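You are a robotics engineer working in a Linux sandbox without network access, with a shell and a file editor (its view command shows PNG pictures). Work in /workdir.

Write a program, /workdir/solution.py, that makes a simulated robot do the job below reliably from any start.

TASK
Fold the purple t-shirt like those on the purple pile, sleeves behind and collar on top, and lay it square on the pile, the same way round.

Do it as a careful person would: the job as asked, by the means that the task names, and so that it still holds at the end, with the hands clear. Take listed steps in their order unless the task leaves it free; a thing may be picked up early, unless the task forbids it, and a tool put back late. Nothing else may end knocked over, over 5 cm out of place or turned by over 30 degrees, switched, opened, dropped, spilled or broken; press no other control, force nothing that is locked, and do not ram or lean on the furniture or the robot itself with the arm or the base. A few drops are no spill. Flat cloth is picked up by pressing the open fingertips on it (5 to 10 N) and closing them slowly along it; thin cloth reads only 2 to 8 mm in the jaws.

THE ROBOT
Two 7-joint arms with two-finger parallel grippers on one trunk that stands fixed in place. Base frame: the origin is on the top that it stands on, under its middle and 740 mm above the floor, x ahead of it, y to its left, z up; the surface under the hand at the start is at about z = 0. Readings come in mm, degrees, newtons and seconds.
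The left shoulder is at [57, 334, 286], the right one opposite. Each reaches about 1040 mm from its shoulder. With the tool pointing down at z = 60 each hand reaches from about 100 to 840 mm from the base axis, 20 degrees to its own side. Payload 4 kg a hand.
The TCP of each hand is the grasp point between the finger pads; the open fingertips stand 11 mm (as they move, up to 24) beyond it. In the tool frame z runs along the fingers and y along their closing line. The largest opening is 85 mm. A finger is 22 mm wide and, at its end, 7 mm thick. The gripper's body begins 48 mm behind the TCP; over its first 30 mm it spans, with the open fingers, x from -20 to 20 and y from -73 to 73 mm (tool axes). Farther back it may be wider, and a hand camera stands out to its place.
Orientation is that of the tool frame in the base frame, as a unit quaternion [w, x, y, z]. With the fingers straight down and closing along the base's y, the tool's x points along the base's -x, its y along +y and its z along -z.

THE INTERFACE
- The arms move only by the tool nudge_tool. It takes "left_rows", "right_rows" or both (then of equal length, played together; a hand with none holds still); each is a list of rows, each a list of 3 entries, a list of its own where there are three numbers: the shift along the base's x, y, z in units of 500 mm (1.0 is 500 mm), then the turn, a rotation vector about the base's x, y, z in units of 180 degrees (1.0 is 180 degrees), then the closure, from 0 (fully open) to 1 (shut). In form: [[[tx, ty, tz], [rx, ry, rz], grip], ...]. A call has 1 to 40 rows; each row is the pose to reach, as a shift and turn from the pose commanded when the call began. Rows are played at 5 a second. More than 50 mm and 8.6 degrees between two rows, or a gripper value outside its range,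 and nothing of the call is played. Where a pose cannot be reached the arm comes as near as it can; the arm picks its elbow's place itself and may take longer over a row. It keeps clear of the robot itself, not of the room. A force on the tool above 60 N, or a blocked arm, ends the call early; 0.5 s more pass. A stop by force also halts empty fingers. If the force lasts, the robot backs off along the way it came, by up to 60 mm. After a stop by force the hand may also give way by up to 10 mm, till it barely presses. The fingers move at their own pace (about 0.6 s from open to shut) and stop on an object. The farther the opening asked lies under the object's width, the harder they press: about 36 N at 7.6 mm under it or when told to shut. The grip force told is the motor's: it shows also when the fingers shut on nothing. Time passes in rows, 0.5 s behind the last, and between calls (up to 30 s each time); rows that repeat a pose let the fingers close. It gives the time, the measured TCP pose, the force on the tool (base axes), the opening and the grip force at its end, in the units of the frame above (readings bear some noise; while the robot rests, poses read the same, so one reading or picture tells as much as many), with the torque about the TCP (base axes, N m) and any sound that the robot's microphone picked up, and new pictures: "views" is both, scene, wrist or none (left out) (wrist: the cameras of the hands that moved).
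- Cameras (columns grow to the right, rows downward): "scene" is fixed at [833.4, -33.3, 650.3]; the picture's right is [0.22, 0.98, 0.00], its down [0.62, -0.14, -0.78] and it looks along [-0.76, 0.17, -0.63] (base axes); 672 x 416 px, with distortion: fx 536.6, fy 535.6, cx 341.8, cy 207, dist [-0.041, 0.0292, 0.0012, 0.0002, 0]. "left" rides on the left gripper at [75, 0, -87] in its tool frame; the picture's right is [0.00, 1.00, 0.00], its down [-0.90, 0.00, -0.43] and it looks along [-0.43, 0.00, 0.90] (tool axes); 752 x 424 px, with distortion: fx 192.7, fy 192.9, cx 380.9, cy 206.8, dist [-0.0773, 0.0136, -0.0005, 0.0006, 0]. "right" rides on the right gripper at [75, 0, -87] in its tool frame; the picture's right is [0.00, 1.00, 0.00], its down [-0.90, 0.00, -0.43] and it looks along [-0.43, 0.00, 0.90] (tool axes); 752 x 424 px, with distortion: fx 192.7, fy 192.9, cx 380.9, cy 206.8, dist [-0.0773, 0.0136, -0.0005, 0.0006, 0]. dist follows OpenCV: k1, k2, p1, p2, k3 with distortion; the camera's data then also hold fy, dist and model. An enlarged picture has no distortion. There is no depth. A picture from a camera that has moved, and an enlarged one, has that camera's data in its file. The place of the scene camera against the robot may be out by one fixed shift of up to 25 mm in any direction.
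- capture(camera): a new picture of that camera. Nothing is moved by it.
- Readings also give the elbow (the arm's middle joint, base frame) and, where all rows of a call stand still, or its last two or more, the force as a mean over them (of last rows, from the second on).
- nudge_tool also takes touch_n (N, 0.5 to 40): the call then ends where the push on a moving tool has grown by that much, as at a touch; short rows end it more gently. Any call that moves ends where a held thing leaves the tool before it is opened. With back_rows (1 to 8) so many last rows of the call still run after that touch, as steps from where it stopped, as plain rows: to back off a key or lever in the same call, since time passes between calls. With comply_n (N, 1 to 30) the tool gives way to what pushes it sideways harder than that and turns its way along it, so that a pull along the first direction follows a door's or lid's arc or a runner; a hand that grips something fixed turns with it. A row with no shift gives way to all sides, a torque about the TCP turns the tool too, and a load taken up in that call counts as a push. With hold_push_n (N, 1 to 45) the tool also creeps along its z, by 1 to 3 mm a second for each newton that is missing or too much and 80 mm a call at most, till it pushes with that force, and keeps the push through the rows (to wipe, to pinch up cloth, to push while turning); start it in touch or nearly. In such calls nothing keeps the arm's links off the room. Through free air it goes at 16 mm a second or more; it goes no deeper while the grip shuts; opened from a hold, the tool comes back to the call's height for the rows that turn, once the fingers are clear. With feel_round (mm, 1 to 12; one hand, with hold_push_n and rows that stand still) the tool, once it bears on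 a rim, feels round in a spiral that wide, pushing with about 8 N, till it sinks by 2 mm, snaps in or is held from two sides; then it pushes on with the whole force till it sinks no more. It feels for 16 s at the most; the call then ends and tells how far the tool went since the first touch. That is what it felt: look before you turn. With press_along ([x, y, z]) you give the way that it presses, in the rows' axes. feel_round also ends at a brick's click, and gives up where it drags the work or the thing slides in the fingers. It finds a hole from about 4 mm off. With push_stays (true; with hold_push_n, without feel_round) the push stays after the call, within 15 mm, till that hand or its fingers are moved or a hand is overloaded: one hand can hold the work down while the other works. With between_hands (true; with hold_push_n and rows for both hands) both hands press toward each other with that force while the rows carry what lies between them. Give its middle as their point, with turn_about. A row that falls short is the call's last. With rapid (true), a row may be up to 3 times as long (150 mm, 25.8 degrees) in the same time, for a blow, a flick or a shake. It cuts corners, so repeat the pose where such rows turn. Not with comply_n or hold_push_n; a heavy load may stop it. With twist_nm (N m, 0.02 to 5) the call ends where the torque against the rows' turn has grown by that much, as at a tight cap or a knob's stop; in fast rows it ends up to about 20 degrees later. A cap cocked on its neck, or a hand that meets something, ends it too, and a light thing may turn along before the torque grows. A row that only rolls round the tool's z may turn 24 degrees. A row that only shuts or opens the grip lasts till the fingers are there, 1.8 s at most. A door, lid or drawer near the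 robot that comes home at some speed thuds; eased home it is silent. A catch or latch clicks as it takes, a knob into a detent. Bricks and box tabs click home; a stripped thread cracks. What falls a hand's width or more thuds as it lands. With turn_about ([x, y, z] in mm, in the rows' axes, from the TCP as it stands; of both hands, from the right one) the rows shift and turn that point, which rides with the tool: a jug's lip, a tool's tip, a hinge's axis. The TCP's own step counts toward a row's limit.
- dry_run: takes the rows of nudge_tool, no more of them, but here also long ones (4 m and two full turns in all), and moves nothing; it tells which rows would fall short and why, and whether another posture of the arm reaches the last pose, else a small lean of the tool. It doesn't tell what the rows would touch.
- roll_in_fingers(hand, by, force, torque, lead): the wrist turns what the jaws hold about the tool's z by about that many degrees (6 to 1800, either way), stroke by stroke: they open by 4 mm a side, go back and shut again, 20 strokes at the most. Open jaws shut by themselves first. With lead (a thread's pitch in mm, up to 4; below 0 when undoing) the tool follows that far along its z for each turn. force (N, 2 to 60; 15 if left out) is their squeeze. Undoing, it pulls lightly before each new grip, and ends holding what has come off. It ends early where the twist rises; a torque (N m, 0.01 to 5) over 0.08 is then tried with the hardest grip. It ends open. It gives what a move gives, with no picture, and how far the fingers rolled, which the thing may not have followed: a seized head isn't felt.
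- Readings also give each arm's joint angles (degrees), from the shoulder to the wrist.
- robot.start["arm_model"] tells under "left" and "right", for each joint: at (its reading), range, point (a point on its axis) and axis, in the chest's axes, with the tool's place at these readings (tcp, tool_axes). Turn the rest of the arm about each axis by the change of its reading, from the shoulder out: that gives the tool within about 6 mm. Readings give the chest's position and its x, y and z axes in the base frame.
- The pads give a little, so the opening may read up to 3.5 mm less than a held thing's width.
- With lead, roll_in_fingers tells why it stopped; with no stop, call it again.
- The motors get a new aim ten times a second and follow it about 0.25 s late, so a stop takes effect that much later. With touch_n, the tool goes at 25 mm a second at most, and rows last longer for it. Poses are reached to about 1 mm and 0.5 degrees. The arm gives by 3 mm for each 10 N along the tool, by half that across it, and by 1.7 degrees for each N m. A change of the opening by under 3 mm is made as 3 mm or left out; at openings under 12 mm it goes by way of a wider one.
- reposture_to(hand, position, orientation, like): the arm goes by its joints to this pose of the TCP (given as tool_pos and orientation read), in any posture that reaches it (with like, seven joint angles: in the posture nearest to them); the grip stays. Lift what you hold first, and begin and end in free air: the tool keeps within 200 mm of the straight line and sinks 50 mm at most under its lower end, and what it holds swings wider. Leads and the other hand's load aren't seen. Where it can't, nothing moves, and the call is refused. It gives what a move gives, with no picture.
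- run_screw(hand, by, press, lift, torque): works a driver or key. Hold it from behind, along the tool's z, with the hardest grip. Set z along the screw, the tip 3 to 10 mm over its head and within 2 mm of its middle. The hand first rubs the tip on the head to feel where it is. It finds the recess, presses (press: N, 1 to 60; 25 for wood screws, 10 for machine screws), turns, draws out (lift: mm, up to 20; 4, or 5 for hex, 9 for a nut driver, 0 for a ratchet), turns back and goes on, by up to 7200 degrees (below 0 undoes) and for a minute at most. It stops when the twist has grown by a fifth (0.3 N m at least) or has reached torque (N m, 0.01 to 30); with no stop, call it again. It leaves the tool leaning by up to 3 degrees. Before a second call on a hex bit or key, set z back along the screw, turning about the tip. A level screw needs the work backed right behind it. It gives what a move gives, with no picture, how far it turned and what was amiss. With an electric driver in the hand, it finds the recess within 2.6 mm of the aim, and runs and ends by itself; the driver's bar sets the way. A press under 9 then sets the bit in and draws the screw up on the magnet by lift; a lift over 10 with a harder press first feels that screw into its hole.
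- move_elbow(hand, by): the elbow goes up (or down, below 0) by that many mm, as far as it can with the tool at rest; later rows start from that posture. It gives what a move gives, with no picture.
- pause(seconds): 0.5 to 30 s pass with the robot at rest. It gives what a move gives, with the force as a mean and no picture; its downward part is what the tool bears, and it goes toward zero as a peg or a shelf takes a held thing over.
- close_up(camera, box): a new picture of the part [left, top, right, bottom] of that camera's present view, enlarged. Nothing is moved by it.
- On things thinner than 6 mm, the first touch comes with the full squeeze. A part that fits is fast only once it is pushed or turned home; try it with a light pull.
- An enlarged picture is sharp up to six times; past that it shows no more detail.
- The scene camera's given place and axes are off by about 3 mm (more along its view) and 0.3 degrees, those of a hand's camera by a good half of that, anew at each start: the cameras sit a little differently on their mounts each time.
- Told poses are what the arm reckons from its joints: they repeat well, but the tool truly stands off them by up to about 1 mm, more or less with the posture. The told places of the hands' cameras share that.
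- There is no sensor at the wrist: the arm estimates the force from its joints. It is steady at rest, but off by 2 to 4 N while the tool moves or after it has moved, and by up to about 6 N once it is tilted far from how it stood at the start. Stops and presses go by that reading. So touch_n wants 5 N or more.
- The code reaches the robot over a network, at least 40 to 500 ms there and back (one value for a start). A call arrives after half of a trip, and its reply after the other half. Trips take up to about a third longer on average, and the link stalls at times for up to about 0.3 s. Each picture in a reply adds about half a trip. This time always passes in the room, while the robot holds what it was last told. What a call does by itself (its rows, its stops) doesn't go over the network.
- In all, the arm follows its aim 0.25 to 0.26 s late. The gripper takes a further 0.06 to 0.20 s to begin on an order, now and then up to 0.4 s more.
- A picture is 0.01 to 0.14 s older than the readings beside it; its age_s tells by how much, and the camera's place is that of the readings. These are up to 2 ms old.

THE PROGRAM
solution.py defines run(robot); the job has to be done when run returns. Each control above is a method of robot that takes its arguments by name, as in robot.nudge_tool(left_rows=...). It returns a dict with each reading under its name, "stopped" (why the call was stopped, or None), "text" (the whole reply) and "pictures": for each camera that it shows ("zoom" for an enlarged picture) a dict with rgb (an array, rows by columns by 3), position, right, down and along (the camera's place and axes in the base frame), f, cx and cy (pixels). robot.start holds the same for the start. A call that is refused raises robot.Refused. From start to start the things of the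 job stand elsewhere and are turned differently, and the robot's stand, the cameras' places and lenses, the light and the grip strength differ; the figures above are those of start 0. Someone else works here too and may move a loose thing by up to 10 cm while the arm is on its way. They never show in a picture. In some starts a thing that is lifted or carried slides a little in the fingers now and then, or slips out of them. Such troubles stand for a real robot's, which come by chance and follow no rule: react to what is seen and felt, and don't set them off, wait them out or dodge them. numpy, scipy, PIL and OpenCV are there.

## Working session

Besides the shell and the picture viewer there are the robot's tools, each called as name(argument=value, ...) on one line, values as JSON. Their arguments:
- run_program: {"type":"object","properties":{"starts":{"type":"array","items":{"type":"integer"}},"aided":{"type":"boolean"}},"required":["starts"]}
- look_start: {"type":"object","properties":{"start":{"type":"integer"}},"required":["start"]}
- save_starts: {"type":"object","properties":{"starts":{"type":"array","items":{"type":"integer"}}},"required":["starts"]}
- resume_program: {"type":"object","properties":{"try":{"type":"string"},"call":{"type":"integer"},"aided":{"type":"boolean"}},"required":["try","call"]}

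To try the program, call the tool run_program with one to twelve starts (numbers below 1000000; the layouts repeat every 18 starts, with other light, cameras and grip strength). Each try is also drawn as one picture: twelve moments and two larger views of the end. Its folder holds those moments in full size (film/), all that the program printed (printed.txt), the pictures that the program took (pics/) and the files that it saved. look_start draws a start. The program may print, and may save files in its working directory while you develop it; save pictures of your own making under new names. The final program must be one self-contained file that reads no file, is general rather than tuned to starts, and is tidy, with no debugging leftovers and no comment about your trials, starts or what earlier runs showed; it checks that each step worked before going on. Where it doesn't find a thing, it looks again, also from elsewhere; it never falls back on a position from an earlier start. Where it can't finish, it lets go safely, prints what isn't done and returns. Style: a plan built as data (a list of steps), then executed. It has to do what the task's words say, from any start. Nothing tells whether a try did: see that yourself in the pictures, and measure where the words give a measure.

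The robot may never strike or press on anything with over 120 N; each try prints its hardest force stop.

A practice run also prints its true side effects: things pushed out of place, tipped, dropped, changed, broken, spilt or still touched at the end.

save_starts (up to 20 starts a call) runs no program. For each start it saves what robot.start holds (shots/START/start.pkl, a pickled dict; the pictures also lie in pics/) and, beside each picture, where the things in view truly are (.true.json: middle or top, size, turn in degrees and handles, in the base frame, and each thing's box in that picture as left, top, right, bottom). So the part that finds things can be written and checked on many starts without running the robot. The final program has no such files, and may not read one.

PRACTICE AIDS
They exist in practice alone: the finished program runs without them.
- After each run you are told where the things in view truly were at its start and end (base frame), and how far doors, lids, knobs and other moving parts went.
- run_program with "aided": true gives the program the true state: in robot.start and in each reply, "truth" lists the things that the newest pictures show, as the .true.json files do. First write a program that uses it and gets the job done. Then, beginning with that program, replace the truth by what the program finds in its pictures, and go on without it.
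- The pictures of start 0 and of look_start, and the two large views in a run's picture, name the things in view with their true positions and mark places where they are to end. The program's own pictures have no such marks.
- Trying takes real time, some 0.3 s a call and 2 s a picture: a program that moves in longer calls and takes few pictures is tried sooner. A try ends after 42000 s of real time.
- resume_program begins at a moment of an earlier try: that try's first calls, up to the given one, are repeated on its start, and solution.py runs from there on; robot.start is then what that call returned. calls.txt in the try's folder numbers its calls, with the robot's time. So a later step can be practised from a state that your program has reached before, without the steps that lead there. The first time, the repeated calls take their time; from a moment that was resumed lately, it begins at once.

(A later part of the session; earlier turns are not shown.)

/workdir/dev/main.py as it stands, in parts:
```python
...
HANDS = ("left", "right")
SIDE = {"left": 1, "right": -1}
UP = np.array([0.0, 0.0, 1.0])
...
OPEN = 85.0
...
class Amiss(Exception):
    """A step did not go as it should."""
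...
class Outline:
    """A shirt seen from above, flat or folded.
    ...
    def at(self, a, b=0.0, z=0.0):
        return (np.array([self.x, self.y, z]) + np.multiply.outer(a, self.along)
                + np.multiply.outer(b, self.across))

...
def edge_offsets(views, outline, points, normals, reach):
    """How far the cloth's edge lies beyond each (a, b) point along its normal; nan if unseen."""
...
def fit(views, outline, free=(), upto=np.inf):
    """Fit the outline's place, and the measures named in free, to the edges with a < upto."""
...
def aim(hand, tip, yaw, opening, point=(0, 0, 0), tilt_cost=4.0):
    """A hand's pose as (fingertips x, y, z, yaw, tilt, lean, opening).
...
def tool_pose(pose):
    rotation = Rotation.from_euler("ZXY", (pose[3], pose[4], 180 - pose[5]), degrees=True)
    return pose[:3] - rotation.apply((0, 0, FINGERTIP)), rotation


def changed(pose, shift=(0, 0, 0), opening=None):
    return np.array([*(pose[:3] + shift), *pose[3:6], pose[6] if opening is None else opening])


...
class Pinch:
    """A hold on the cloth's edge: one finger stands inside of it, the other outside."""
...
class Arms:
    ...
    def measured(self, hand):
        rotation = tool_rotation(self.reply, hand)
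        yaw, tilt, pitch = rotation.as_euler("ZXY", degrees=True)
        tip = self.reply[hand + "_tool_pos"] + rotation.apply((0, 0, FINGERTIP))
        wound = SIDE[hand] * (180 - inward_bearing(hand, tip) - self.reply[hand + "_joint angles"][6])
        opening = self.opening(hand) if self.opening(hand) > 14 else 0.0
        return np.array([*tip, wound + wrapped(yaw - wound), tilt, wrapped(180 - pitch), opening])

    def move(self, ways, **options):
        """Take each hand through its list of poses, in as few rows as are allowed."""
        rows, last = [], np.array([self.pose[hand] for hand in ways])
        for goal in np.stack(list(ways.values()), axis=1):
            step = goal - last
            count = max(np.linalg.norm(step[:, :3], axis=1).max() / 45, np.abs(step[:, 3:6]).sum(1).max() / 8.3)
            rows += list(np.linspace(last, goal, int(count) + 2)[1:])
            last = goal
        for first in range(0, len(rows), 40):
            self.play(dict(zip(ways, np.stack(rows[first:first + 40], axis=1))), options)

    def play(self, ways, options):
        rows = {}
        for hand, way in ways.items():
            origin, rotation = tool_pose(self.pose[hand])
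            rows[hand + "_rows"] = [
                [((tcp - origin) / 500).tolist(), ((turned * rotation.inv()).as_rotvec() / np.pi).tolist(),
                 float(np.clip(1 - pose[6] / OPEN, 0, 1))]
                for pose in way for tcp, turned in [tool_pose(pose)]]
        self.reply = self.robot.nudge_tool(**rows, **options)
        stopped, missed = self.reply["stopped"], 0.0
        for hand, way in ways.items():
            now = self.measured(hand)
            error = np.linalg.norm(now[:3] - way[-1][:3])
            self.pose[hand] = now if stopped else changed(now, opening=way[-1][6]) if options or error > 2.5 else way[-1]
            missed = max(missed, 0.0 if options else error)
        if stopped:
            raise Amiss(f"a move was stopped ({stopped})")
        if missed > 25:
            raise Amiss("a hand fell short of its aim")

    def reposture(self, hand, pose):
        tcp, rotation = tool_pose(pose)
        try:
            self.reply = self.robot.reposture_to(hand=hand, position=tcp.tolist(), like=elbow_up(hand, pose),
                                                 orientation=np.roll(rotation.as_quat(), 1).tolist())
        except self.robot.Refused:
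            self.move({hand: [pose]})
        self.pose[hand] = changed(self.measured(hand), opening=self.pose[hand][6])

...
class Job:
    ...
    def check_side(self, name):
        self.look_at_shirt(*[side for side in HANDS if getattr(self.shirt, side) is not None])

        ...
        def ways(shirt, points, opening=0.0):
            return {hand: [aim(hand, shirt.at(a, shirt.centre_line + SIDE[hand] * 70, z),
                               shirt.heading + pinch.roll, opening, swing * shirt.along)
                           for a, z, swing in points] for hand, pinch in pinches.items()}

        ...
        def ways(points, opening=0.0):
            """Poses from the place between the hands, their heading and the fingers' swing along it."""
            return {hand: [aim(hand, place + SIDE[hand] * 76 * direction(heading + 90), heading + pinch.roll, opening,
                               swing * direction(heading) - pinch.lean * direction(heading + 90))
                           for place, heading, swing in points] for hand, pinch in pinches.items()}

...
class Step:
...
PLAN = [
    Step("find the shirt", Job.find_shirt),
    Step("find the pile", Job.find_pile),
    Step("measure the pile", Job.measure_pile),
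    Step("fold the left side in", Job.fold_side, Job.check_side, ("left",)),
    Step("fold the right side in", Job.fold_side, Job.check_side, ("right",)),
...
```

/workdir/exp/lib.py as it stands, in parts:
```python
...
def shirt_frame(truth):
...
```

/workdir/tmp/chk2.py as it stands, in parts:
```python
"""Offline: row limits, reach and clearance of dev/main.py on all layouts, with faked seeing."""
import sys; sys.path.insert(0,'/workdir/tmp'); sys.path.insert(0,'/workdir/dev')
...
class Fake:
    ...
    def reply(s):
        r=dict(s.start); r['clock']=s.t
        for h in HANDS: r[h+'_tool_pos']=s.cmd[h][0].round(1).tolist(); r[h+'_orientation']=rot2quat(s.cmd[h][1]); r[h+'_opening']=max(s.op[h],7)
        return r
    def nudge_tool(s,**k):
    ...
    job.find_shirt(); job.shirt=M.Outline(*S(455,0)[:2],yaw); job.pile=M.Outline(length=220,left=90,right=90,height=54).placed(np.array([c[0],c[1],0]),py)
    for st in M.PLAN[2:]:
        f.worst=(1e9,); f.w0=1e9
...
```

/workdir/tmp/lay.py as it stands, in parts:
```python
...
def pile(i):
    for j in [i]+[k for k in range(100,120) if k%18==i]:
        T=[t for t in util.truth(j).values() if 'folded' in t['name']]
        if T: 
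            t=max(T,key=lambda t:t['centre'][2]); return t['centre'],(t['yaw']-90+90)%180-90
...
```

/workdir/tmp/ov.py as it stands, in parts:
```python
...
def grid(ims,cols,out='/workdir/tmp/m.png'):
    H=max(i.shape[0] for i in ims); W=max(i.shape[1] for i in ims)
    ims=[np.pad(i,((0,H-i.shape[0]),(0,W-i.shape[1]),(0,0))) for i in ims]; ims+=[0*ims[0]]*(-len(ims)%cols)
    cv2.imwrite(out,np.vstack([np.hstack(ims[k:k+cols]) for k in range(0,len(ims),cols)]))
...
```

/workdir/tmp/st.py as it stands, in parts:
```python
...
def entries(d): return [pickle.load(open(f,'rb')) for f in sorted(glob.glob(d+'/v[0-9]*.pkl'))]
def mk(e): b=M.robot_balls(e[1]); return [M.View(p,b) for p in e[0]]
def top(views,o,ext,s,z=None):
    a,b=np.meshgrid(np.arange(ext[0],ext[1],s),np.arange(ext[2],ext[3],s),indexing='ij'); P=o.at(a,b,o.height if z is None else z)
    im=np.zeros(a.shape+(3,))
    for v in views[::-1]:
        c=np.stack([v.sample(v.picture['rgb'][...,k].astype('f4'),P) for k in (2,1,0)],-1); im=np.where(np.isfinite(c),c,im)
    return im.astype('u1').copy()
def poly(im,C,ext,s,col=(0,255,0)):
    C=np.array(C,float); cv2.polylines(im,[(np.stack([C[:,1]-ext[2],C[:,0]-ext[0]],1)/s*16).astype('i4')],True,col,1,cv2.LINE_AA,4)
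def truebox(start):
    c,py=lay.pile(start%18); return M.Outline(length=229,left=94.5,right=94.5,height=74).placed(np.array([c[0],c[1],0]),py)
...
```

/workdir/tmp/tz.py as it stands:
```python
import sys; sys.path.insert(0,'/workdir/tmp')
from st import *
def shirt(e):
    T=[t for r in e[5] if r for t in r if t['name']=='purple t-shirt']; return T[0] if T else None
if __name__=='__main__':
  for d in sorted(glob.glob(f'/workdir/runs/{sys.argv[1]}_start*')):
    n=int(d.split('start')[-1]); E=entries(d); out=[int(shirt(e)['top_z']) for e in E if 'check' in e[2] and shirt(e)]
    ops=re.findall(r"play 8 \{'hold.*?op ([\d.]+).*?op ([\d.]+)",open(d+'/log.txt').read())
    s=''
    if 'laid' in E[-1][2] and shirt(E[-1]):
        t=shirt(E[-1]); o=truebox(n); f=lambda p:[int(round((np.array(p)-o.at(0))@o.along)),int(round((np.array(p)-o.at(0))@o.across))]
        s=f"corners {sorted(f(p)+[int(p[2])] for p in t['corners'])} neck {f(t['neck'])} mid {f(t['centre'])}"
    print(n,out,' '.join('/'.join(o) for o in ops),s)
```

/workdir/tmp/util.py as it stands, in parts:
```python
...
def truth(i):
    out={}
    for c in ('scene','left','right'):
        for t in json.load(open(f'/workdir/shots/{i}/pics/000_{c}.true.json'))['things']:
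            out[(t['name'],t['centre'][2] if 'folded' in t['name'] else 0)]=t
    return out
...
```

View /workdir/tmp/m.png

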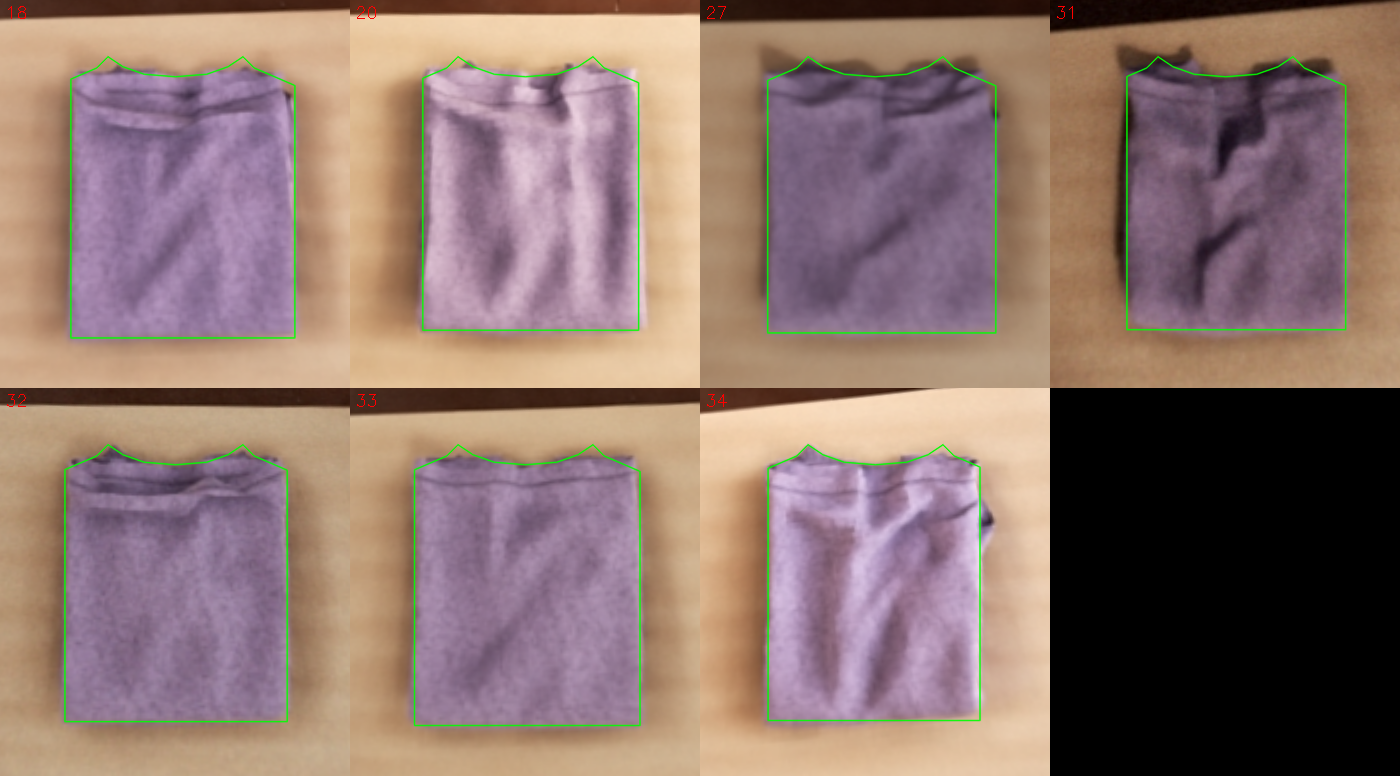

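```bash
cd /workdir && python - <<'E'
s=open('dev/main.py').read()
old=s[s.index("        for first in range(0, len(rows), 40):"):s.index("    def reposture")]
new='''        while rows:
            rows = rows[self.play(dict(zip(ways, np.stack(rows[:40], axis=1))), options):]

    def play(self, ways, options):
        """Play one call's rows and tell how many of them are done."""
        rows = {}
        for hand, way in ways.items():
            origin, rotation = tool_pose(self.pose[hand])
            rows[hand + "_rows"] = [
                [((tcp - origin) / 500).tolist(), ((turned * rotation.inv()).as_rotvec() / np.pi).tolist(),
                 float(np.clip(1 - pose[6] / OPEN, 0, 1))]
                for pose in way for tcp, turned in [tool_pose(pose)]]
        self.reply = self.robot.nudge_tool(**rows, **options)
        stopped, missed = self.reply["stopped"], 0.0
        for hand, way in ways.items():
            now = self.measured(hand)
            error = np.linalg.norm(now[:3] - way[-1][:3])
            self.pose[hand] = now if stopped else changed(now, opening=way[-1][6]) if options or error > 2.5 else way[-1]
            missed = max(missed, 0.0 if options else error)
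        if stopped:
            raise Amiss(f"a move was stopped ({stopped})")
        if missed > 25:
            raise Amiss("a hand fell short of its aim")

'''
# simpler: replay what is left after a harmless stop
new='''        for first in range(0, len(rows), 40):
            self.play(dict(zip(ways, np.stack(rows[first:first + 40], axis=1))), options)

    def play(self, ways, options):
        rows = {}
        for hand, way in ways.items():
            origin, rotation = tool_pose(self.pose[hand])
            rows[hand + "_rows"] = [
                [((tcp - origin) / 500).tolist(), ((turned * rotation.inv()).as_rotvec() / np.pi).tolist(),
                 float(np.clip(1 - pose[6] / OPEN, 0, 1))]
                for pose in way for tcp, turned in [tool_pose(pose)]]
        self.reply = self.robot.nudge_tool(**rows, **options)
        stopped, missed = self.reply["stopped"], 0.0
        for hand, way in ways.items():
            now = self.measured(hand)
            error = np.linalg.norm(now[:3] - way[-1][:3])
            self.pose[hand] = now if stopped else changed(now, opening=way[-1][6]) if options or error > 2.5 else way[-1]
            missed = max(missed, 0.0 if options else error)
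        if stopped and "left the tool" in stopped and all(way[-1][6] > 0 for way in ways.values()):
            # Open fingers have parted from cloth that they touched.
            done = sum(np.abs(way - self.pose[hand])[:, :6].sum(1) for hand, way in ways.items()).argmin()
            return self.move({hand: way[done:] for hand, way in ways.items()}, **options)
        if stopped:
            raise Amiss(f"a move was stopped ({stopped})")
        if missed > 25:
            raise Amiss("a hand fell short of its aim")

'''
s=s.replace(old,new)
open('dev/main.py','w').write(s)
E
python - <<'E'
import sys; sys.path.insert(0,'/workdir/tmp')
from clear import *
out=[]
for i in range(18):
    S,yaw=shirt_frame(list(truth(i).values())); out.append(S(455,0)[:2].round().astype(int).tolist())
open('/workdir/dev/which.py','w').write(f'''

NECKS={out}
def which(shirt): return int(np.linalg.norm(np.array(NECKS)-(shirt.x,shirt.y),axis=1).argmin())
''')
print(out)
E
cat > dev/x1.py <<'E'

HOLDS={'A':((115,260),26,10,4),'B':((130,251),26,10,4),'C':((155,236),36,10,7)}
TABLE={14:'A',8:'A',13:'A',15:'A',4:'A',16:'B',9:'B',0:'B',2:'B',17:'C',11:'C',5:'C'}
def fold_side(self, name):
    arms, shirt, side = self.arms, self.shirt, SIDE[name]
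    if name=='left': self.var=TABLE.get(which(shirt),'A'); print('variant',self.var)
    (ea,eb),ins,outs,tilt=HOLDS[self.var]
    other, half_width = HANDS[name == "left"], self.pile.width / 2 + 7
    outward, inward = np.array([0.0, side]), -side * shirt.across
    pinches = self.pinch({name: Pinch(np.array([ea, side * eb*1.]), outward, ins, outs, side * 180, tilt),
                          other: Pinch(np.array([shirt.length - 22, side * 167]), outward, 27, 7, -side * 180, 4)}, 8, 3)
    line = side * (half_width + 3)
    low = {name: 12 if shirt.left is None and shirt.right is None else 19, other: 12}
    arcs = {}
    for hand, pinch in pinches.items():
        (a, b), yaw = pinch.held, arms.pose[hand][3]
        arcs[hand] = [aim(hand, shirt.at(a, line + (b - line) * np.cos(t), 4 + 0.75 * abs(b - line) * np.sin(t)
                                         + (low[hand] - 4) * t / np.pi), yaw, 0, pinch.tilt * inward, tilt_cost=20)
                      for t in np.linspace(0, np.pi, 15)[1:]]
    arms.move({hand: arc[:7] for hand, arc in arcs.items()},views='both')
    arms.move({hand: arc[7:] for hand, arc in arcs.items()},views='both')
    arms.move({hand: [changed(arc[-1], inward * on + UP * up, opening) for on, up, opening in
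                      ((4, 0, 16), (10, 0, 22), (14, 0, 22), (26, 1, 22), (38, 8, 22), (42, 30, 22), (42, 68, 22))]
               for hand, arc in arcs.items()},views='both')
    self.shirt = replace(shirt, height=4, **{name: half_width})
def quick_pile(self): self.pile=Outline(length=220,left=88,right=88,height=56)
PLAN[:]=[PLAN[0],Step('pile',quick_pile)]+[replace(s,action=fold_side) for s in PLAN[3:5]]
E
cat dev/main.py dev/which.py dev/x1.py > dev/xx.py
sed -i 's/for st in M.PLAN\[2:\]:/for st in M.PLAN[2:]:/' tmp/chk2.py
MOD=xx python tmp/chk2.py 14 8 13 15 4 16 9 | grep -v variant
```

```text
[[114, -14], [87, -75], [109, 71], [66, 38], [116, -31], [145, -7], [90, 16], [87, 88], [87, 0], [72, 91], [53, 13], [131, 79], [131, -29], [67, -87], [84, 42], [79, 48], [95, 3], [67, -109]]
14 30 60 [(107, 83), (33, 5)]
8 30 59 [(41, 35), (110, 78)]
13 30 60 [(62, 12), (95, 90)]
15 30 59 [(77, 77), (92, 37)]
4 30 59 [(81, 28), (108, 76)]
16 30 59 [(83, 50), (103, 73)]
9 30 60 [(115, 108), (60, 16)]
```

```bash
cd /workdir && cat dev/xx.py dev/log.py > solution.py && python -c "import solution"
```

```text
(no output)
```

run_program(starts=[32,22,26,31,27,35,29,23,18,20,33,34], aided=true)

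```text
start 32: the program ran to its end; ended at 90 s after 40 calls; force stops 0; side effects: none; picture: runs/010_start32/film.png
truly, at the start (base frame, mm): purple t-shirt middle [294.0, -35.0, 2.0], its own corners (two of the hem, then the upper outer ends) [[569.0, 42.0, 2.0], [455.0, -271.0, 2.0], [100.0, -232.0, 3.0], [273.0, 242.0, 3.0]], the middle of its top edge [104.0, 35.0, 2.0], 100% lying open; folded purple t-shirt middle [269.0, 475.0, 52.0], turned 110.0 degrees; folded purple t-shirt middle [265.0, 470.0, 31.0], turned 111.0 degrees; folded purple t-shirt middle [268.0, 476.0, 10.0], turned 108.0 degrees
truly, at the end (base frame, mm): purple t-shirt middle [302.0, -35.0, 7.0], its own corners (two of the hem, then the upper outer ends) [[526.0, -79.0, 11.0], [500.0, -133.0, 16.0], [221.0, 53.0, 21.0], [175.0, -49.0, 8.0]], the middle of its top edge [113.0, 35.0, 2.0], 52% lying open
variant A
end x=100.5 y=40.4 heading=-19.9 length=450.7 left=84.5 right=93.1 height=4.0 real 2088

start 22: the program ran to its end; ended at 80 s after 40 calls; force stops 0; side effects: none; picture: runs/010_start22/film.png
truly, at the start (base frame, mm): purple t-shirt middle [338.0, -5.0, 2.0], its own corners (two of the hem, then the upper outer ends) [[548.0, 188.0, 2.0], [587.0, -143.0, 2.0], [253.0, -269.0, 3.0], [194.0, 233.0, 3.0]], the middle of its top edge [137.0, -28.0, 2.0], 100% lying open; folded purple t-shirt middle [298.0, 510.0, 52.0], turned 79.0 degrees; folded purple t-shirt middle [292.0, 514.0, 31.0], turned 80.0 degrees; folded purple t-shirt middle [299.0, 518.0, 10.0], turned 78.0 degrees
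truly, at the end (base frame, mm): purple t-shirt middle [346.0, -2.0, 7.0], its own corners (two of the hem, then the upper outer ends) [[563.0, 54.0, 10.0], [569.0, 3.0, 14.0], [227.0, 49.0, 21.0], [246.0, -73.0, 17.0]], the middle of its top edge [145.0, -28.0, 2.0], 51% lying open
variant A
end x=132.7 y=-25.9 heading=7.2 length=449.1 left=82.5 right=89.5 height=4.0 real 2178

start 26: the program ran to its end; ended at 84 s after 40 calls; force stops 0; side effects: none; picture: runs/010_start26/film.png
truly, at the start (base frame, mm): purple t-shirt middle [306.0, 45.0, 2.0], its own corners (two of the hem, then the upper outer ends) [[500.0, 254.0, 2.0], [566.0, -72.0, 2.0], [243.0, -225.0, 3.0], [143.0, 270.0, 3.0]], the middle of its top edge [107.0, 5.0, 2.0], 100% lying open; folded purple t-shirt middle [358.0, 525.0, 52.0], turned 111.0 degrees; folded purple t-shirt middle [355.0, 521.0, 31.0], turned 112.0 degrees; folded purple t-shirt middle [357.0, 526.0, 10.0], turned 109.0 degrees
truly, at the end (base frame, mm): purple t-shirt middle [315.0, 50.0, 7.0], its own corners (two of the hem, then the upper outer ends) [[527.0, 130.0, 10.0], [537.0, 66.0, 15.0], [200.0, 97.0, 21.0], [223.0, 3.0, 22.0]], the middle of its top edge [115.0, 11.0, 2.0], 52% lying open
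variant B
end x=103.1 y=9.4 heading=11.2 length=451.0 left=89.3 right=89.9 height=4.0 real 2028

start 31: the program ran to its end; ended at 77 s after 40 calls; force stops 0; side effects: none; picture: runs/010_start31/film.png
truly, at the start (base frame, mm): purple t-shirt middle [284.0, -33.0, 2.0], its own corners (two of the hem, then the upper outer ends) [[469.0, 184.0, 2.0], [549.0, -140.0, 2.0], [233.0, -306.0, 3.0], [112.0, 184.0, 3.0]], the middle of its top edge [87.0, -82.0, 2.0], 100% lying open; folded purple t-shirt middle [325.0, 389.0, 52.0], turned 117.0 degrees; folded purple t-shirt middle [323.0, 386.0, 31.0], turned 118.0 degrees; folded purple t-shirt middle [325.0, 395.0, 10.0], turned 116.0 degrees
truly, at the end (base frame, mm): purple t-shirt middle [289.0, -25.0, 7.0], its own corners (two of the hem, then the upper outer ends) [[499.0, 65.0, 11.0], [513.0, 4.0, 14.0], [168.0, 5.0, 20.0], [196.0, -98.0, 13.0]], the middle of its top edge [95.0, -80.0, 2.0], 53% lying open
variant A
end x=81.2 y=-79.1 heading=14.3 length=450.7 left=91.9 right=87.7 height=4.0 real 1975

start 27: the program ran to its end; ended at 90 s after 40 calls; force stops 0; side effects: none; picture: runs/010_start27/film.png
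truly, at the start (base frame, mm): purple t-shirt middle [288.0, 33.0, 2.0], its own corners (two of the hem, then the upper outer ends) [[555.0, 133.0, 2.0], [468.0, -189.0, 2.0], [111.0, -181.0, 3.0], [243.0, 306.0, 3.0]], the middle of its top edge [92.0, 86.0, 2.0], 100% lying open; folded purple t-shirt middle [412.0, 443.0, 52.0], turned 110.0 degrees; folded purple t-shirt middle [409.0, 439.0, 31.0], turned 111.0 degrees; folded purple t-shirt middle [411.0, 444.0, 10.0], turned 109.0 degrees
truly, at the end (base frame, mm): purple t-shirt middle [295.0, 37.0, 7.0], its own corners (two of the hem, then the upper outer ends) [[523.0, 8.0, 17.0], [505.0, -42.0, 17.0], [213.0, 119.0, 19.0], [178.0, 24.0, 18.0]], the middle of its top edge [99.0, 86.0, 2.0], 54% lying open
variant B
end x=86.8 y=90.4 heading=-15.2 length=451.1 left=96.1 right=87.7 height=4.0 real 2190

start 35: the program ran to its end; ended at 77 s after 40 calls; force stops 0; side effects: none; picture: runs/010_start35/film.png
truly, at the start (base frame, mm): purple t-shirt middle [288.0, -73.0, 2.0], its own corners (two of the hem, then the upper outer ends) [[490.0, 128.0, 2.0], [543.0, -201.0, 2.0], [214.0, -340.0, 3.0], [135.0, 158.0, 3.0]], the middle of its top edge [88.0, -105.0, 2.0], 100% lying open; folded purple t-shirt middle [328.0, 382.0, 52.0], turned 118.0 degrees; folded purple t-shirt middle [326.0, 380.0, 31.0], turned 119.0 degrees; folded purple t-shirt middle [327.0, 388.0, 10.0], turned 117.0 degrees
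truly, at the end (base frame, mm): purple t-shirt middle [295.0, -66.0, 7.0], its own corners (two of the hem, then the upper outer ends) [[511.0, 1.0, 18.0], [516.0, -59.0, 13.0], [179.0, -28.0, 24.0], [227.0, -80.0, 18.0]], the middle of its top edge [95.0, -105.0, 2.0], 53% lying open; folded purple t-shirt middle [328.0, 382.0, 52.0], turned 118.0 degrees
variant C
end x=79.5 y=-103.5 heading=9.9 length=451.8 left=93.9 right=89.0 height=4.0 real 1938

start 29: the program ran to its end; ended at 78 s after 40 calls; force stops 0; side effects: none; picture: runs/010_start29/film.png
truly, at the start (base frame, mm): purple t-shirt middle [355.0, 71.0, 2.0], its own corners (two of the hem, then the upper outer ends) [[592.0, 229.0, 2.0], [580.0, -103.0, 2.0], [232.0, -176.0, 3.0], [250.0, 328.0, 3.0]], the middle of its top edge [152.0, 79.0, 2.0], 100% lying open; folded purple t-shirt middle [387.0, 498.0, 52.0], turned 120.0 degrees; folded purple t-shirt middle [386.0, 495.0, 31.0], turned 121.0 degrees; folded purple t-shirt middle [387.0, 503.0, 10.0], turned 119.0 degrees
truly, at the end (base frame, mm): purple t-shirt middle [364.0, 77.0, 7.0], its own corners (two of the hem, then the upper outer ends) [[584.0, 92.0, 16.0], [585.0, 35.0, 16.0], [266.0, 138.0, 25.0], [255.0, 39.0, 13.0]], the middle of its top edge [162.0, 80.0, 2.0], 54% lying open
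variant C
end x=148.3 y=87.6 heading=-3.4 length=449.9 left=94.9 right=87.9 height=4.0 real 2192

start 23: the program ran to its end; ended at 86 s after 40 calls; force stops 0; side effects: none; picture: runs/010_start23/film.png
truly, at the start (base frame, mm): purple t-shirt middle [368.0, -3.0, 2.0], its own corners (two of the hem, then the upper outer ends) [[597.0, 166.0, 2.0], [602.0, -166.0, 2.0], [256.0, -257.0, 3.0], [250.0, 248.0, 3.0]], the middle of its top edge [165.0, -6.0, 2.0], 100% lying open; folded purple t-shirt middle [313.0, 453.0, 52.0], turned 57.0 degrees; folded purple t-shirt middle [308.0, 448.0, 31.0], turned 58.0 degrees; folded purple t-shirt middle [316.0, 451.0, 10.0], turned 56.0 degrees
truly, at the end (base frame, mm): purple t-shirt middle [373.0, -2.0, 7.0], its own corners (two of the hem, then the upper outer ends) [[600.0, 31.0, 17.0], [600.0, -28.0, 17.0], [285.0, 18.0, 38.0], [266.0, -51.0, 14.0]], the middle of its top edge [171.0, -6.0, 2.0], 54% lying open
variant C
end x=158.2 y=-4.6 heading=0.4 length=449.3 left=93.1 right=91.8 height=4.0 real 2357

start 18: the program ran to its end; ended at 83 s after 40 calls; force stops 0; side effects: none; picture: runs/010_start18/film.png
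truly, at the start (base frame, mm): purple t-shirt middle [335.0, 17.0, 2.0], its own corners (two of the hem, then the upper outer ends) [[540.0, 216.0, 2.0], [588.0, -114.0, 2.0], [258.0, -249.0, 3.0], [184.0, 250.0, 3.0]], the middle of its top edge [134.0, -13.0, 2.0], 100% lying open; folded purple t-shirt middle [346.0, 442.0, 52.0], turned 79.0 degrees; folded purple t-shirt middle [341.0, 446.0, 31.0], turned 80.0 degrees; folded purple t-shirt middle [347.0, 449.0, 10.0], turned 77.0 degrees
truly, at the end (base frame, mm): purple t-shirt middle [342.0, 21.0, 7.0], its own corners (two of the hem, then the upper outer ends) [[558.0, 92.0, 10.0], [566.0, 29.0, 17.0], [224.0, 58.0, 24.0], [249.0, -31.0, 18.0]], the middle of its top edge [142.0, -11.0, 2.0], 53% lying open
variant B
end x=127.4 y=-10.1 heading=9.0 length=452.0 left=90.9 right=92.4 height=4.0 real 2085

start 20: the program ran to its end; ended at 91 s after 40 calls; force stops 0; side effects: none; picture: runs/010_start20/film.png
truly, at the start (base frame, mm): purple t-shirt middle [331.0, 44.0, 2.0], its own corners (two of the hem, then the upper outer ends) [[581.0, 181.0, 2.0], [540.0, -150.0, 2.0], [186.0, -193.0, 3.0], [248.0, 308.0, 3.0]], the middle of its top edge [130.0, 68.0, 2.0], 100% lying open; folded purple t-shirt middle [443.0, 449.0, 52.0], turned 93.0 degrees; folded purple t-shirt middle [435.0, 441.0, 31.0], turned 94.0 degrees; folded purple t-shirt middle [440.0, 449.0, 10.0], turned 91.0 degrees
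truly, at the end (base frame, mm): purple t-shirt middle [337.0, 47.0, 7.0], its own corners (two of the hem, then the upper outer ends) [[566.0, 50.0, 18.0], [557.0, -5.0, 17.0], [235.0, 120.0, 21.0], [227.0, -4.0, 16.0]], the middle of its top edge [136.0, 67.0, 2.0], 52% lying open
variant B
end x=125.7 y=76.0 heading=-6.8 length=448.2 left=84.9 right=87.2 height=4.0 real 2050

start 33: the program ran to its end; ended at 77 s after 40 calls; force stops 0; side effects: none; picture: runs/010_start33/film.png
truly, at the start (base frame, mm): purple t-shirt middle [303.0, 41.0, 2.0], its own corners (two of the hem, then the upper outer ends) [[539.0, 201.0, 2.0], [529.0, -132.0, 2.0], [181.0, -208.0, 3.0], [196.0, 297.0, 3.0]], the middle of its top edge [100.0, 47.0, 2.0], 100% lying open; folded purple t-shirt middle [435.0, 459.0, 52.0], turned 83.0 degrees; folded purple t-shirt middle [429.0, 460.0, 31.0], turned 84.0 degrees; folded purple t-shirt middle [435.0, 467.0, 10.0], turned 81.0 degrees
truly, at the end (base frame, mm): purple t-shirt middle [312.0, 42.0, 7.0], its own corners (two of the hem, then the upper outer ends) [[536.0, 67.0, 10.0], [529.0, 21.0, 15.0], [197.0, 90.0, 20.0], [199.0, -11.0, 10.0]], the middle of its top edge [110.0, 47.0, 2.0], 51% lying open
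variant A
end x=98.9 y=48.2 heading=-1.1 length=451.8 left=89.1 right=90.1 height=4.0 real 1967

start 34: the program ran to its end; ended at 95 s after 40 calls; force stops 0; side effects: none; picture: runs/010_start34/film.png
truly, at the start (base frame, mm): purple t-shirt middle [317.0, 29.0, 2.0], its own corners (two of the hem, then the upper outer ends) [[527.0, 222.0, 2.0], [566.0, -109.0, 2.0], [232.0, -235.0, 3.0], [173.0, 267.0, 3.0]], the middle of its top edge [116.0, 6.0, 2.0], 100% lying open; folded purple t-shirt middle [389.0, 459.0, 52.0], turned 99.0 degrees; folded purple t-shirt middle [383.0, 448.0, 31.0], turned 100.0 degrees; folded purple t-shirt middle [387.0, 455.0, 10.0], turned 97.0 degrees
truly, at the end (base frame, mm): purple t-shirt middle [324.0, 33.0, 7.0], its own corners (two of the hem, then the upper outer ends) [[543.0, 84.0, 17.0], [548.0, 38.0, 14.0], [210.0, 88.0, 25.0], [220.0, -24.0, 16.0]], the middle of its top edge [123.0, 6.0, 2.0], 50% lying open
variant B
end x=107.7 y=5.9 heading=7.2 length=448.1 left=83.6 right=85.5 height=4.0 real 2475
```

```bash
cd /workdir; python tmp/tz.py 010; python tmp/st.py 010 "check_side\('left" 6 22 31 32 33 29 35 18 20 26 27 34 23; cp tmp/m.png tmp/m1.png;  python tmp/st.py 010 "check_side\('right" 6 22 31 32 33 29 35 18 20 26 27 34 23
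```

```text
18 [27, 25] 2.5/2.9 2.5/2.9 
20 [20, 29] 3.1/4.0 2.3/2.7 
22 [21, 23] 2.4/2.4 2.4/2.9 
23 [20, 38] 3.6/4.1 2.4/2.9 
26 [30, 27] 2.1/2.1 2.7/2.3 
27 [20, 29] 2.6/2.3 2.3/2.6 
29 [23, 25] 2.0/3.2 2.8/2.8 
31 [25, 25] 1.9/2.5 2.8/3.1 
32 [20, 28] 2.3/2.3 2.3/2.7 
33 [20, 27] 2.0/2.9 2.0/2.3 
34 [25, 29] 2.2/4.1 2.2/2.2 
35 [45, 27] 2.8/2.8 3.2/2.8 
```

View /workdir/tmp/m1.png

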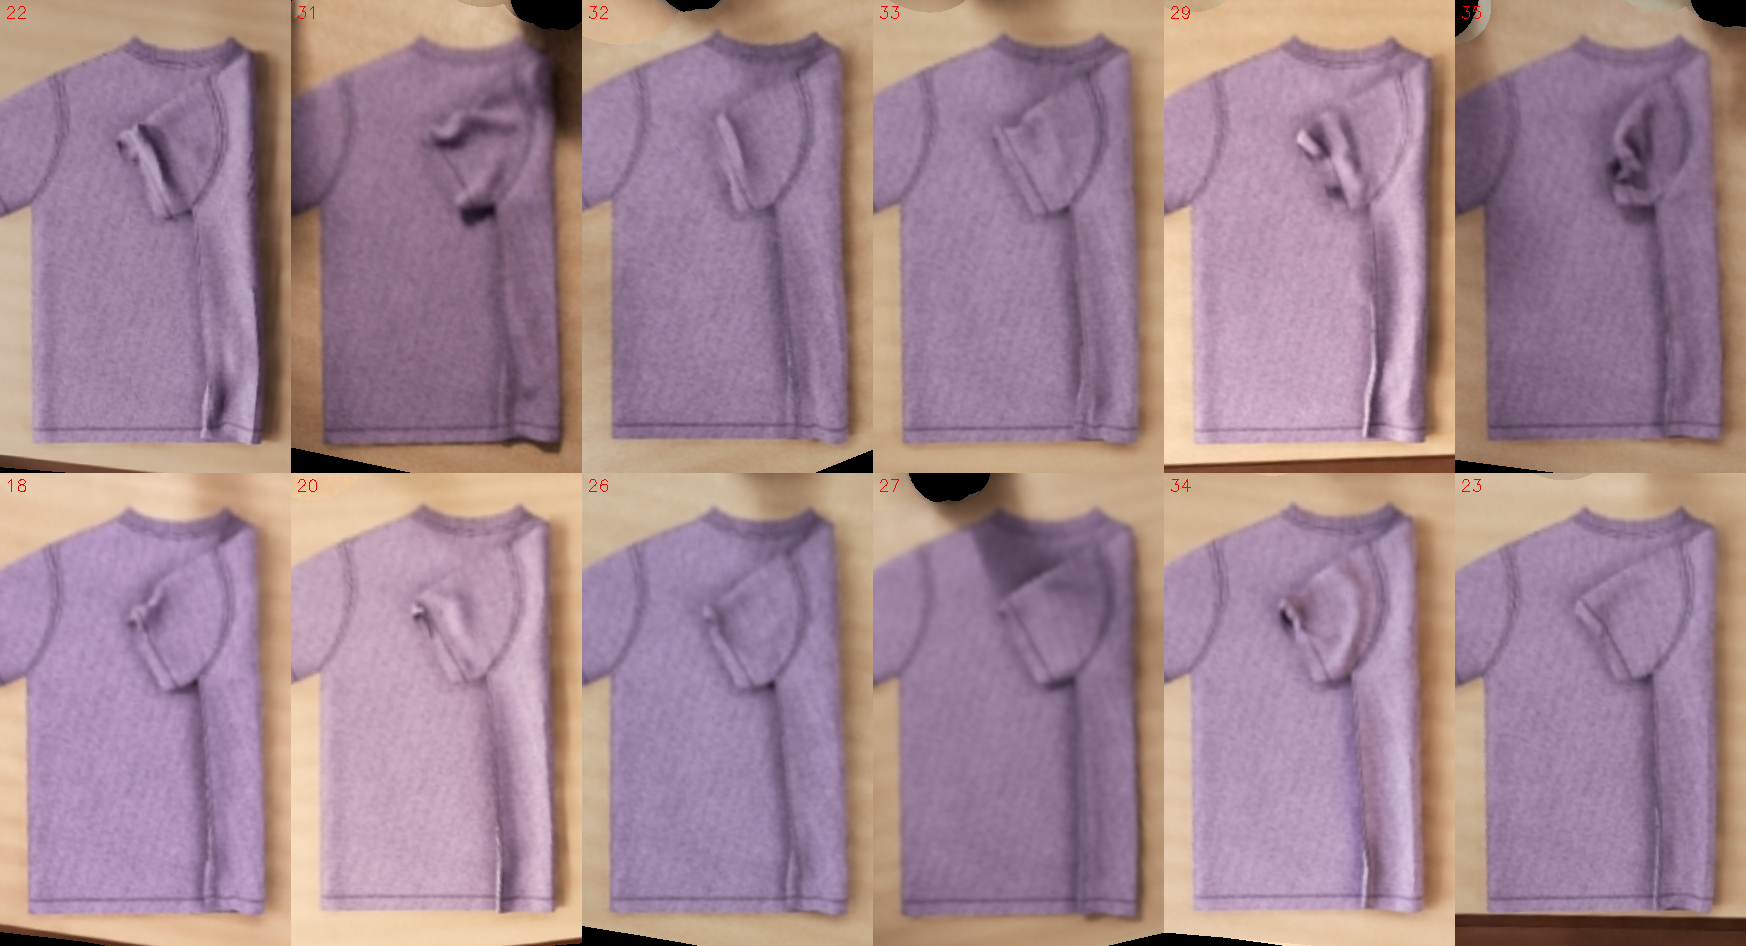

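View /workdir/tmp/m.png

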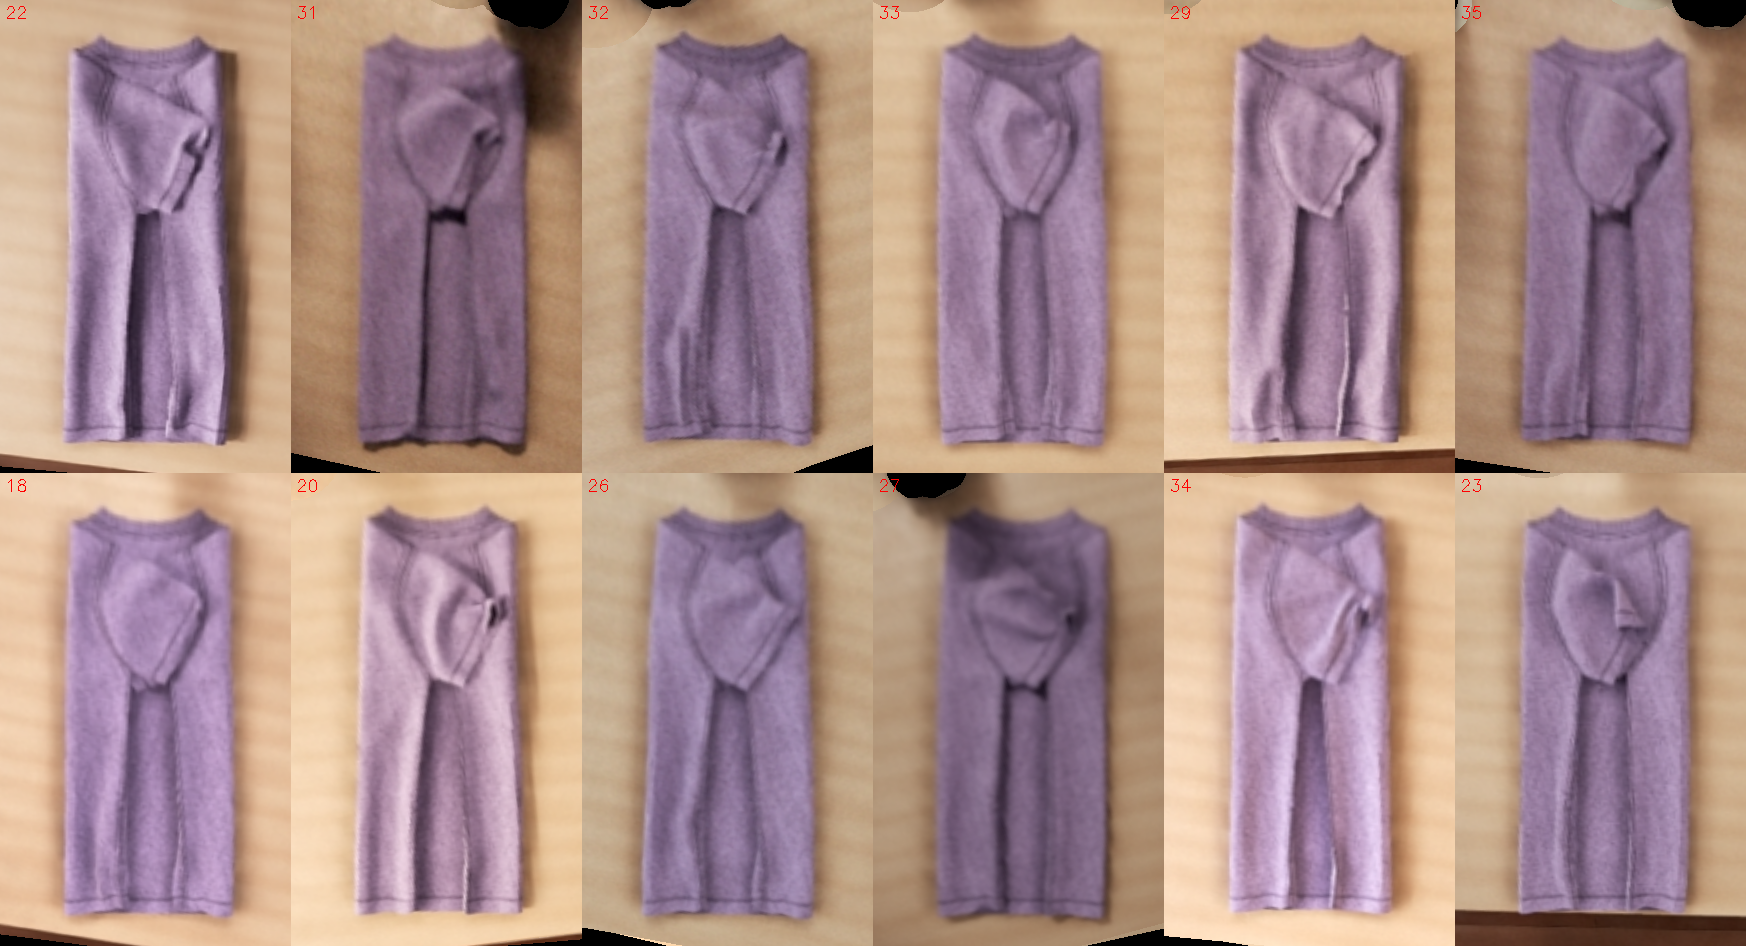

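```bash
cd /workdir && cat > tmp/wid.py <<'E'
import sys; sys.path.insert(0,'/workdir/tmp')
from tz import *
for n in sys.argv[2:]:
    E=entries(f'/workdir/runs/{sys.argv[1]}_start{n}'); e=[e for e in E if "check_side('right" in e[2]][-1]; v=mk(e); t=shirt(e)
    o=M.fit(v,M.Outline(**e[3]),('left','right')); o=replace(o,height=7)
    nb=(np.array(t['neck'])-o.at(0))@o.across if t else 0
    A=np.array([45.,100,160,220,300,370,430]); R=[]
    for sg in (1,-1):
        R.append(90+M.edge_offsets(v,o,np.stack([A,0*A+sg*90],1),np.tile([0.,sg],(len(A),1)),25))
    print(n,'neck b',round(nb,1),'L',R[0].round(),'R',R[1].round(),'W',(R[0]+R[1]).round())
E
python tmp/wid.py 010 22 31 32 33 18 20 26 27 34 29 35 23; echo; python tmp/wid.py 009 18 20 26 33 35
python - <<'E'
import sys; sys.path.insert(0,'/workdir/tmp')
from st import *
ims=[]
for n in (33,20,18):
    e=entries(f'/workdir/runs/009_start{n}')[2]; o=truebox(n); ext=(-45,285,-140,140); s=0.6
    im=top(mk(e),o,ext,s,56); poly(im,[(0,94.5),(229,94.5),(229,-94.5),(0,-94.5)],ext,s); ims.append(im)
grid(ims,3)
E
```

```text
22 neck b -3.4 L [78. 80. 81. 82. 86. 86. 83.] R [86. 87. 88. 88. 90. 93. 95.] W [164. 166. 169. 170. 176. 179. 178.]
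31 neck b -4.3 L [90. 93. 88. 90. 92. 94. 92.] R [85. 88. 88. 87. 87. 88. 88.] W [174. 180. 176. 178. 180. 182. 180.]
32 neck b -1.3 L [82. 82. 82. 83. 86. 88. 88.] R [84. 89. 91. 92. 94. 95. 95.] W [166. 171. 173. 175. 180. 182. 182.]
33 neck b -1.6 L [85. 86. 87. 90. 90. 88. 86.] R [86. 88. 90. 92. 91. 92. 90.] W [171. 175. 178. 182. 180. 180. 176.]
18 neck b -3.0 L [88. 89. 89. 90. 92. 92. 92.] R [88. 90. 91. 92. 92. 93. 94.] W [176. 179. 180. 182. 184. 186. 185.]
20 neck b -7.8 L [80. 82. 82. 84. 86. 87. 86.] R [80. 83. 86. 86. 88. 90. 91.] W [160. 164. 168. 170. 174. 178. 178.]
26 neck b -0.7 L [80. 84. 86. 88. 90. 92. 92.] R [82. 86. 88. 90. 90. 93. 94.] W [162. 170. 174. 178. 181. 185. 186.]
27 neck b -1.7 L [94. 95. 94. 94. 95. 96. 94.] R [81. 86. 88. 89. 89. 89. 88.] W [175. 181. 182. 184. 184. 185. 182.]
34 neck b -1.6 L [78. 82. 82. 84. 84. 85. 86.] R [82. 83. 84. 85. 86. 87. 88.] W [160. 164. 166. 168. 170. 172. 174.]
29 neck b -6.7 L [94. 94. 92. 94. 95. 94. 94.] R [86. 88. 88. 88. 88. 89. 88.] W [180. 181. 180. 182. 184. 183. 183.]
35 neck b -4.6 L [86. 90. 92. 94. 96. 96. 94.] R [86. 87. 88. 88. 89. 90. 92.] W [172. 177. 180. 182. 184. 186. 186.]
23 neck b -1.8 L [92. 92. 91. 92. 93. 94. 92.] R [88. 91. 91. 92. 92. 92. 92.] W [181. 183. 182. 184. 185. 186. 183.]

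18 neck b -3.6 L [92. 94. 93. 94. 96. 96. 94.] R [80. 82. 84. 84. 84. 85. 86.] W [172. 176. 178. 178. 180. 181. 180.]
20 neck b -6.5 L [82. 84. 86. 87. 88. 88. 87.] R [80. 83. 87. 88. 88. 88. 88.] W [162. 168. 173. 174. 177. 177. 174.]
26 neck b -1.5 L [87. 91. 93. 94. 94. 93. 90.] R [84. 86. 88. 87. 87. 87. 86.] W [170. 177. 180. 180. 180. 180. 176.]
33 neck b -2.8 L [88. 92. 93. 94. 96. 96. 94.] R [82. 84. 85. 84. 86. 87. 86.] W [169. 177. 178. 179. 182. 182. 180.]
35 neck b -4.4 L [87. 89. 89. 91. 92. 93. 90.] R [86. 88. 90. 90. 90. 90. 90.] W [172. 177. 178. 180. 182. 184. 180.]
```

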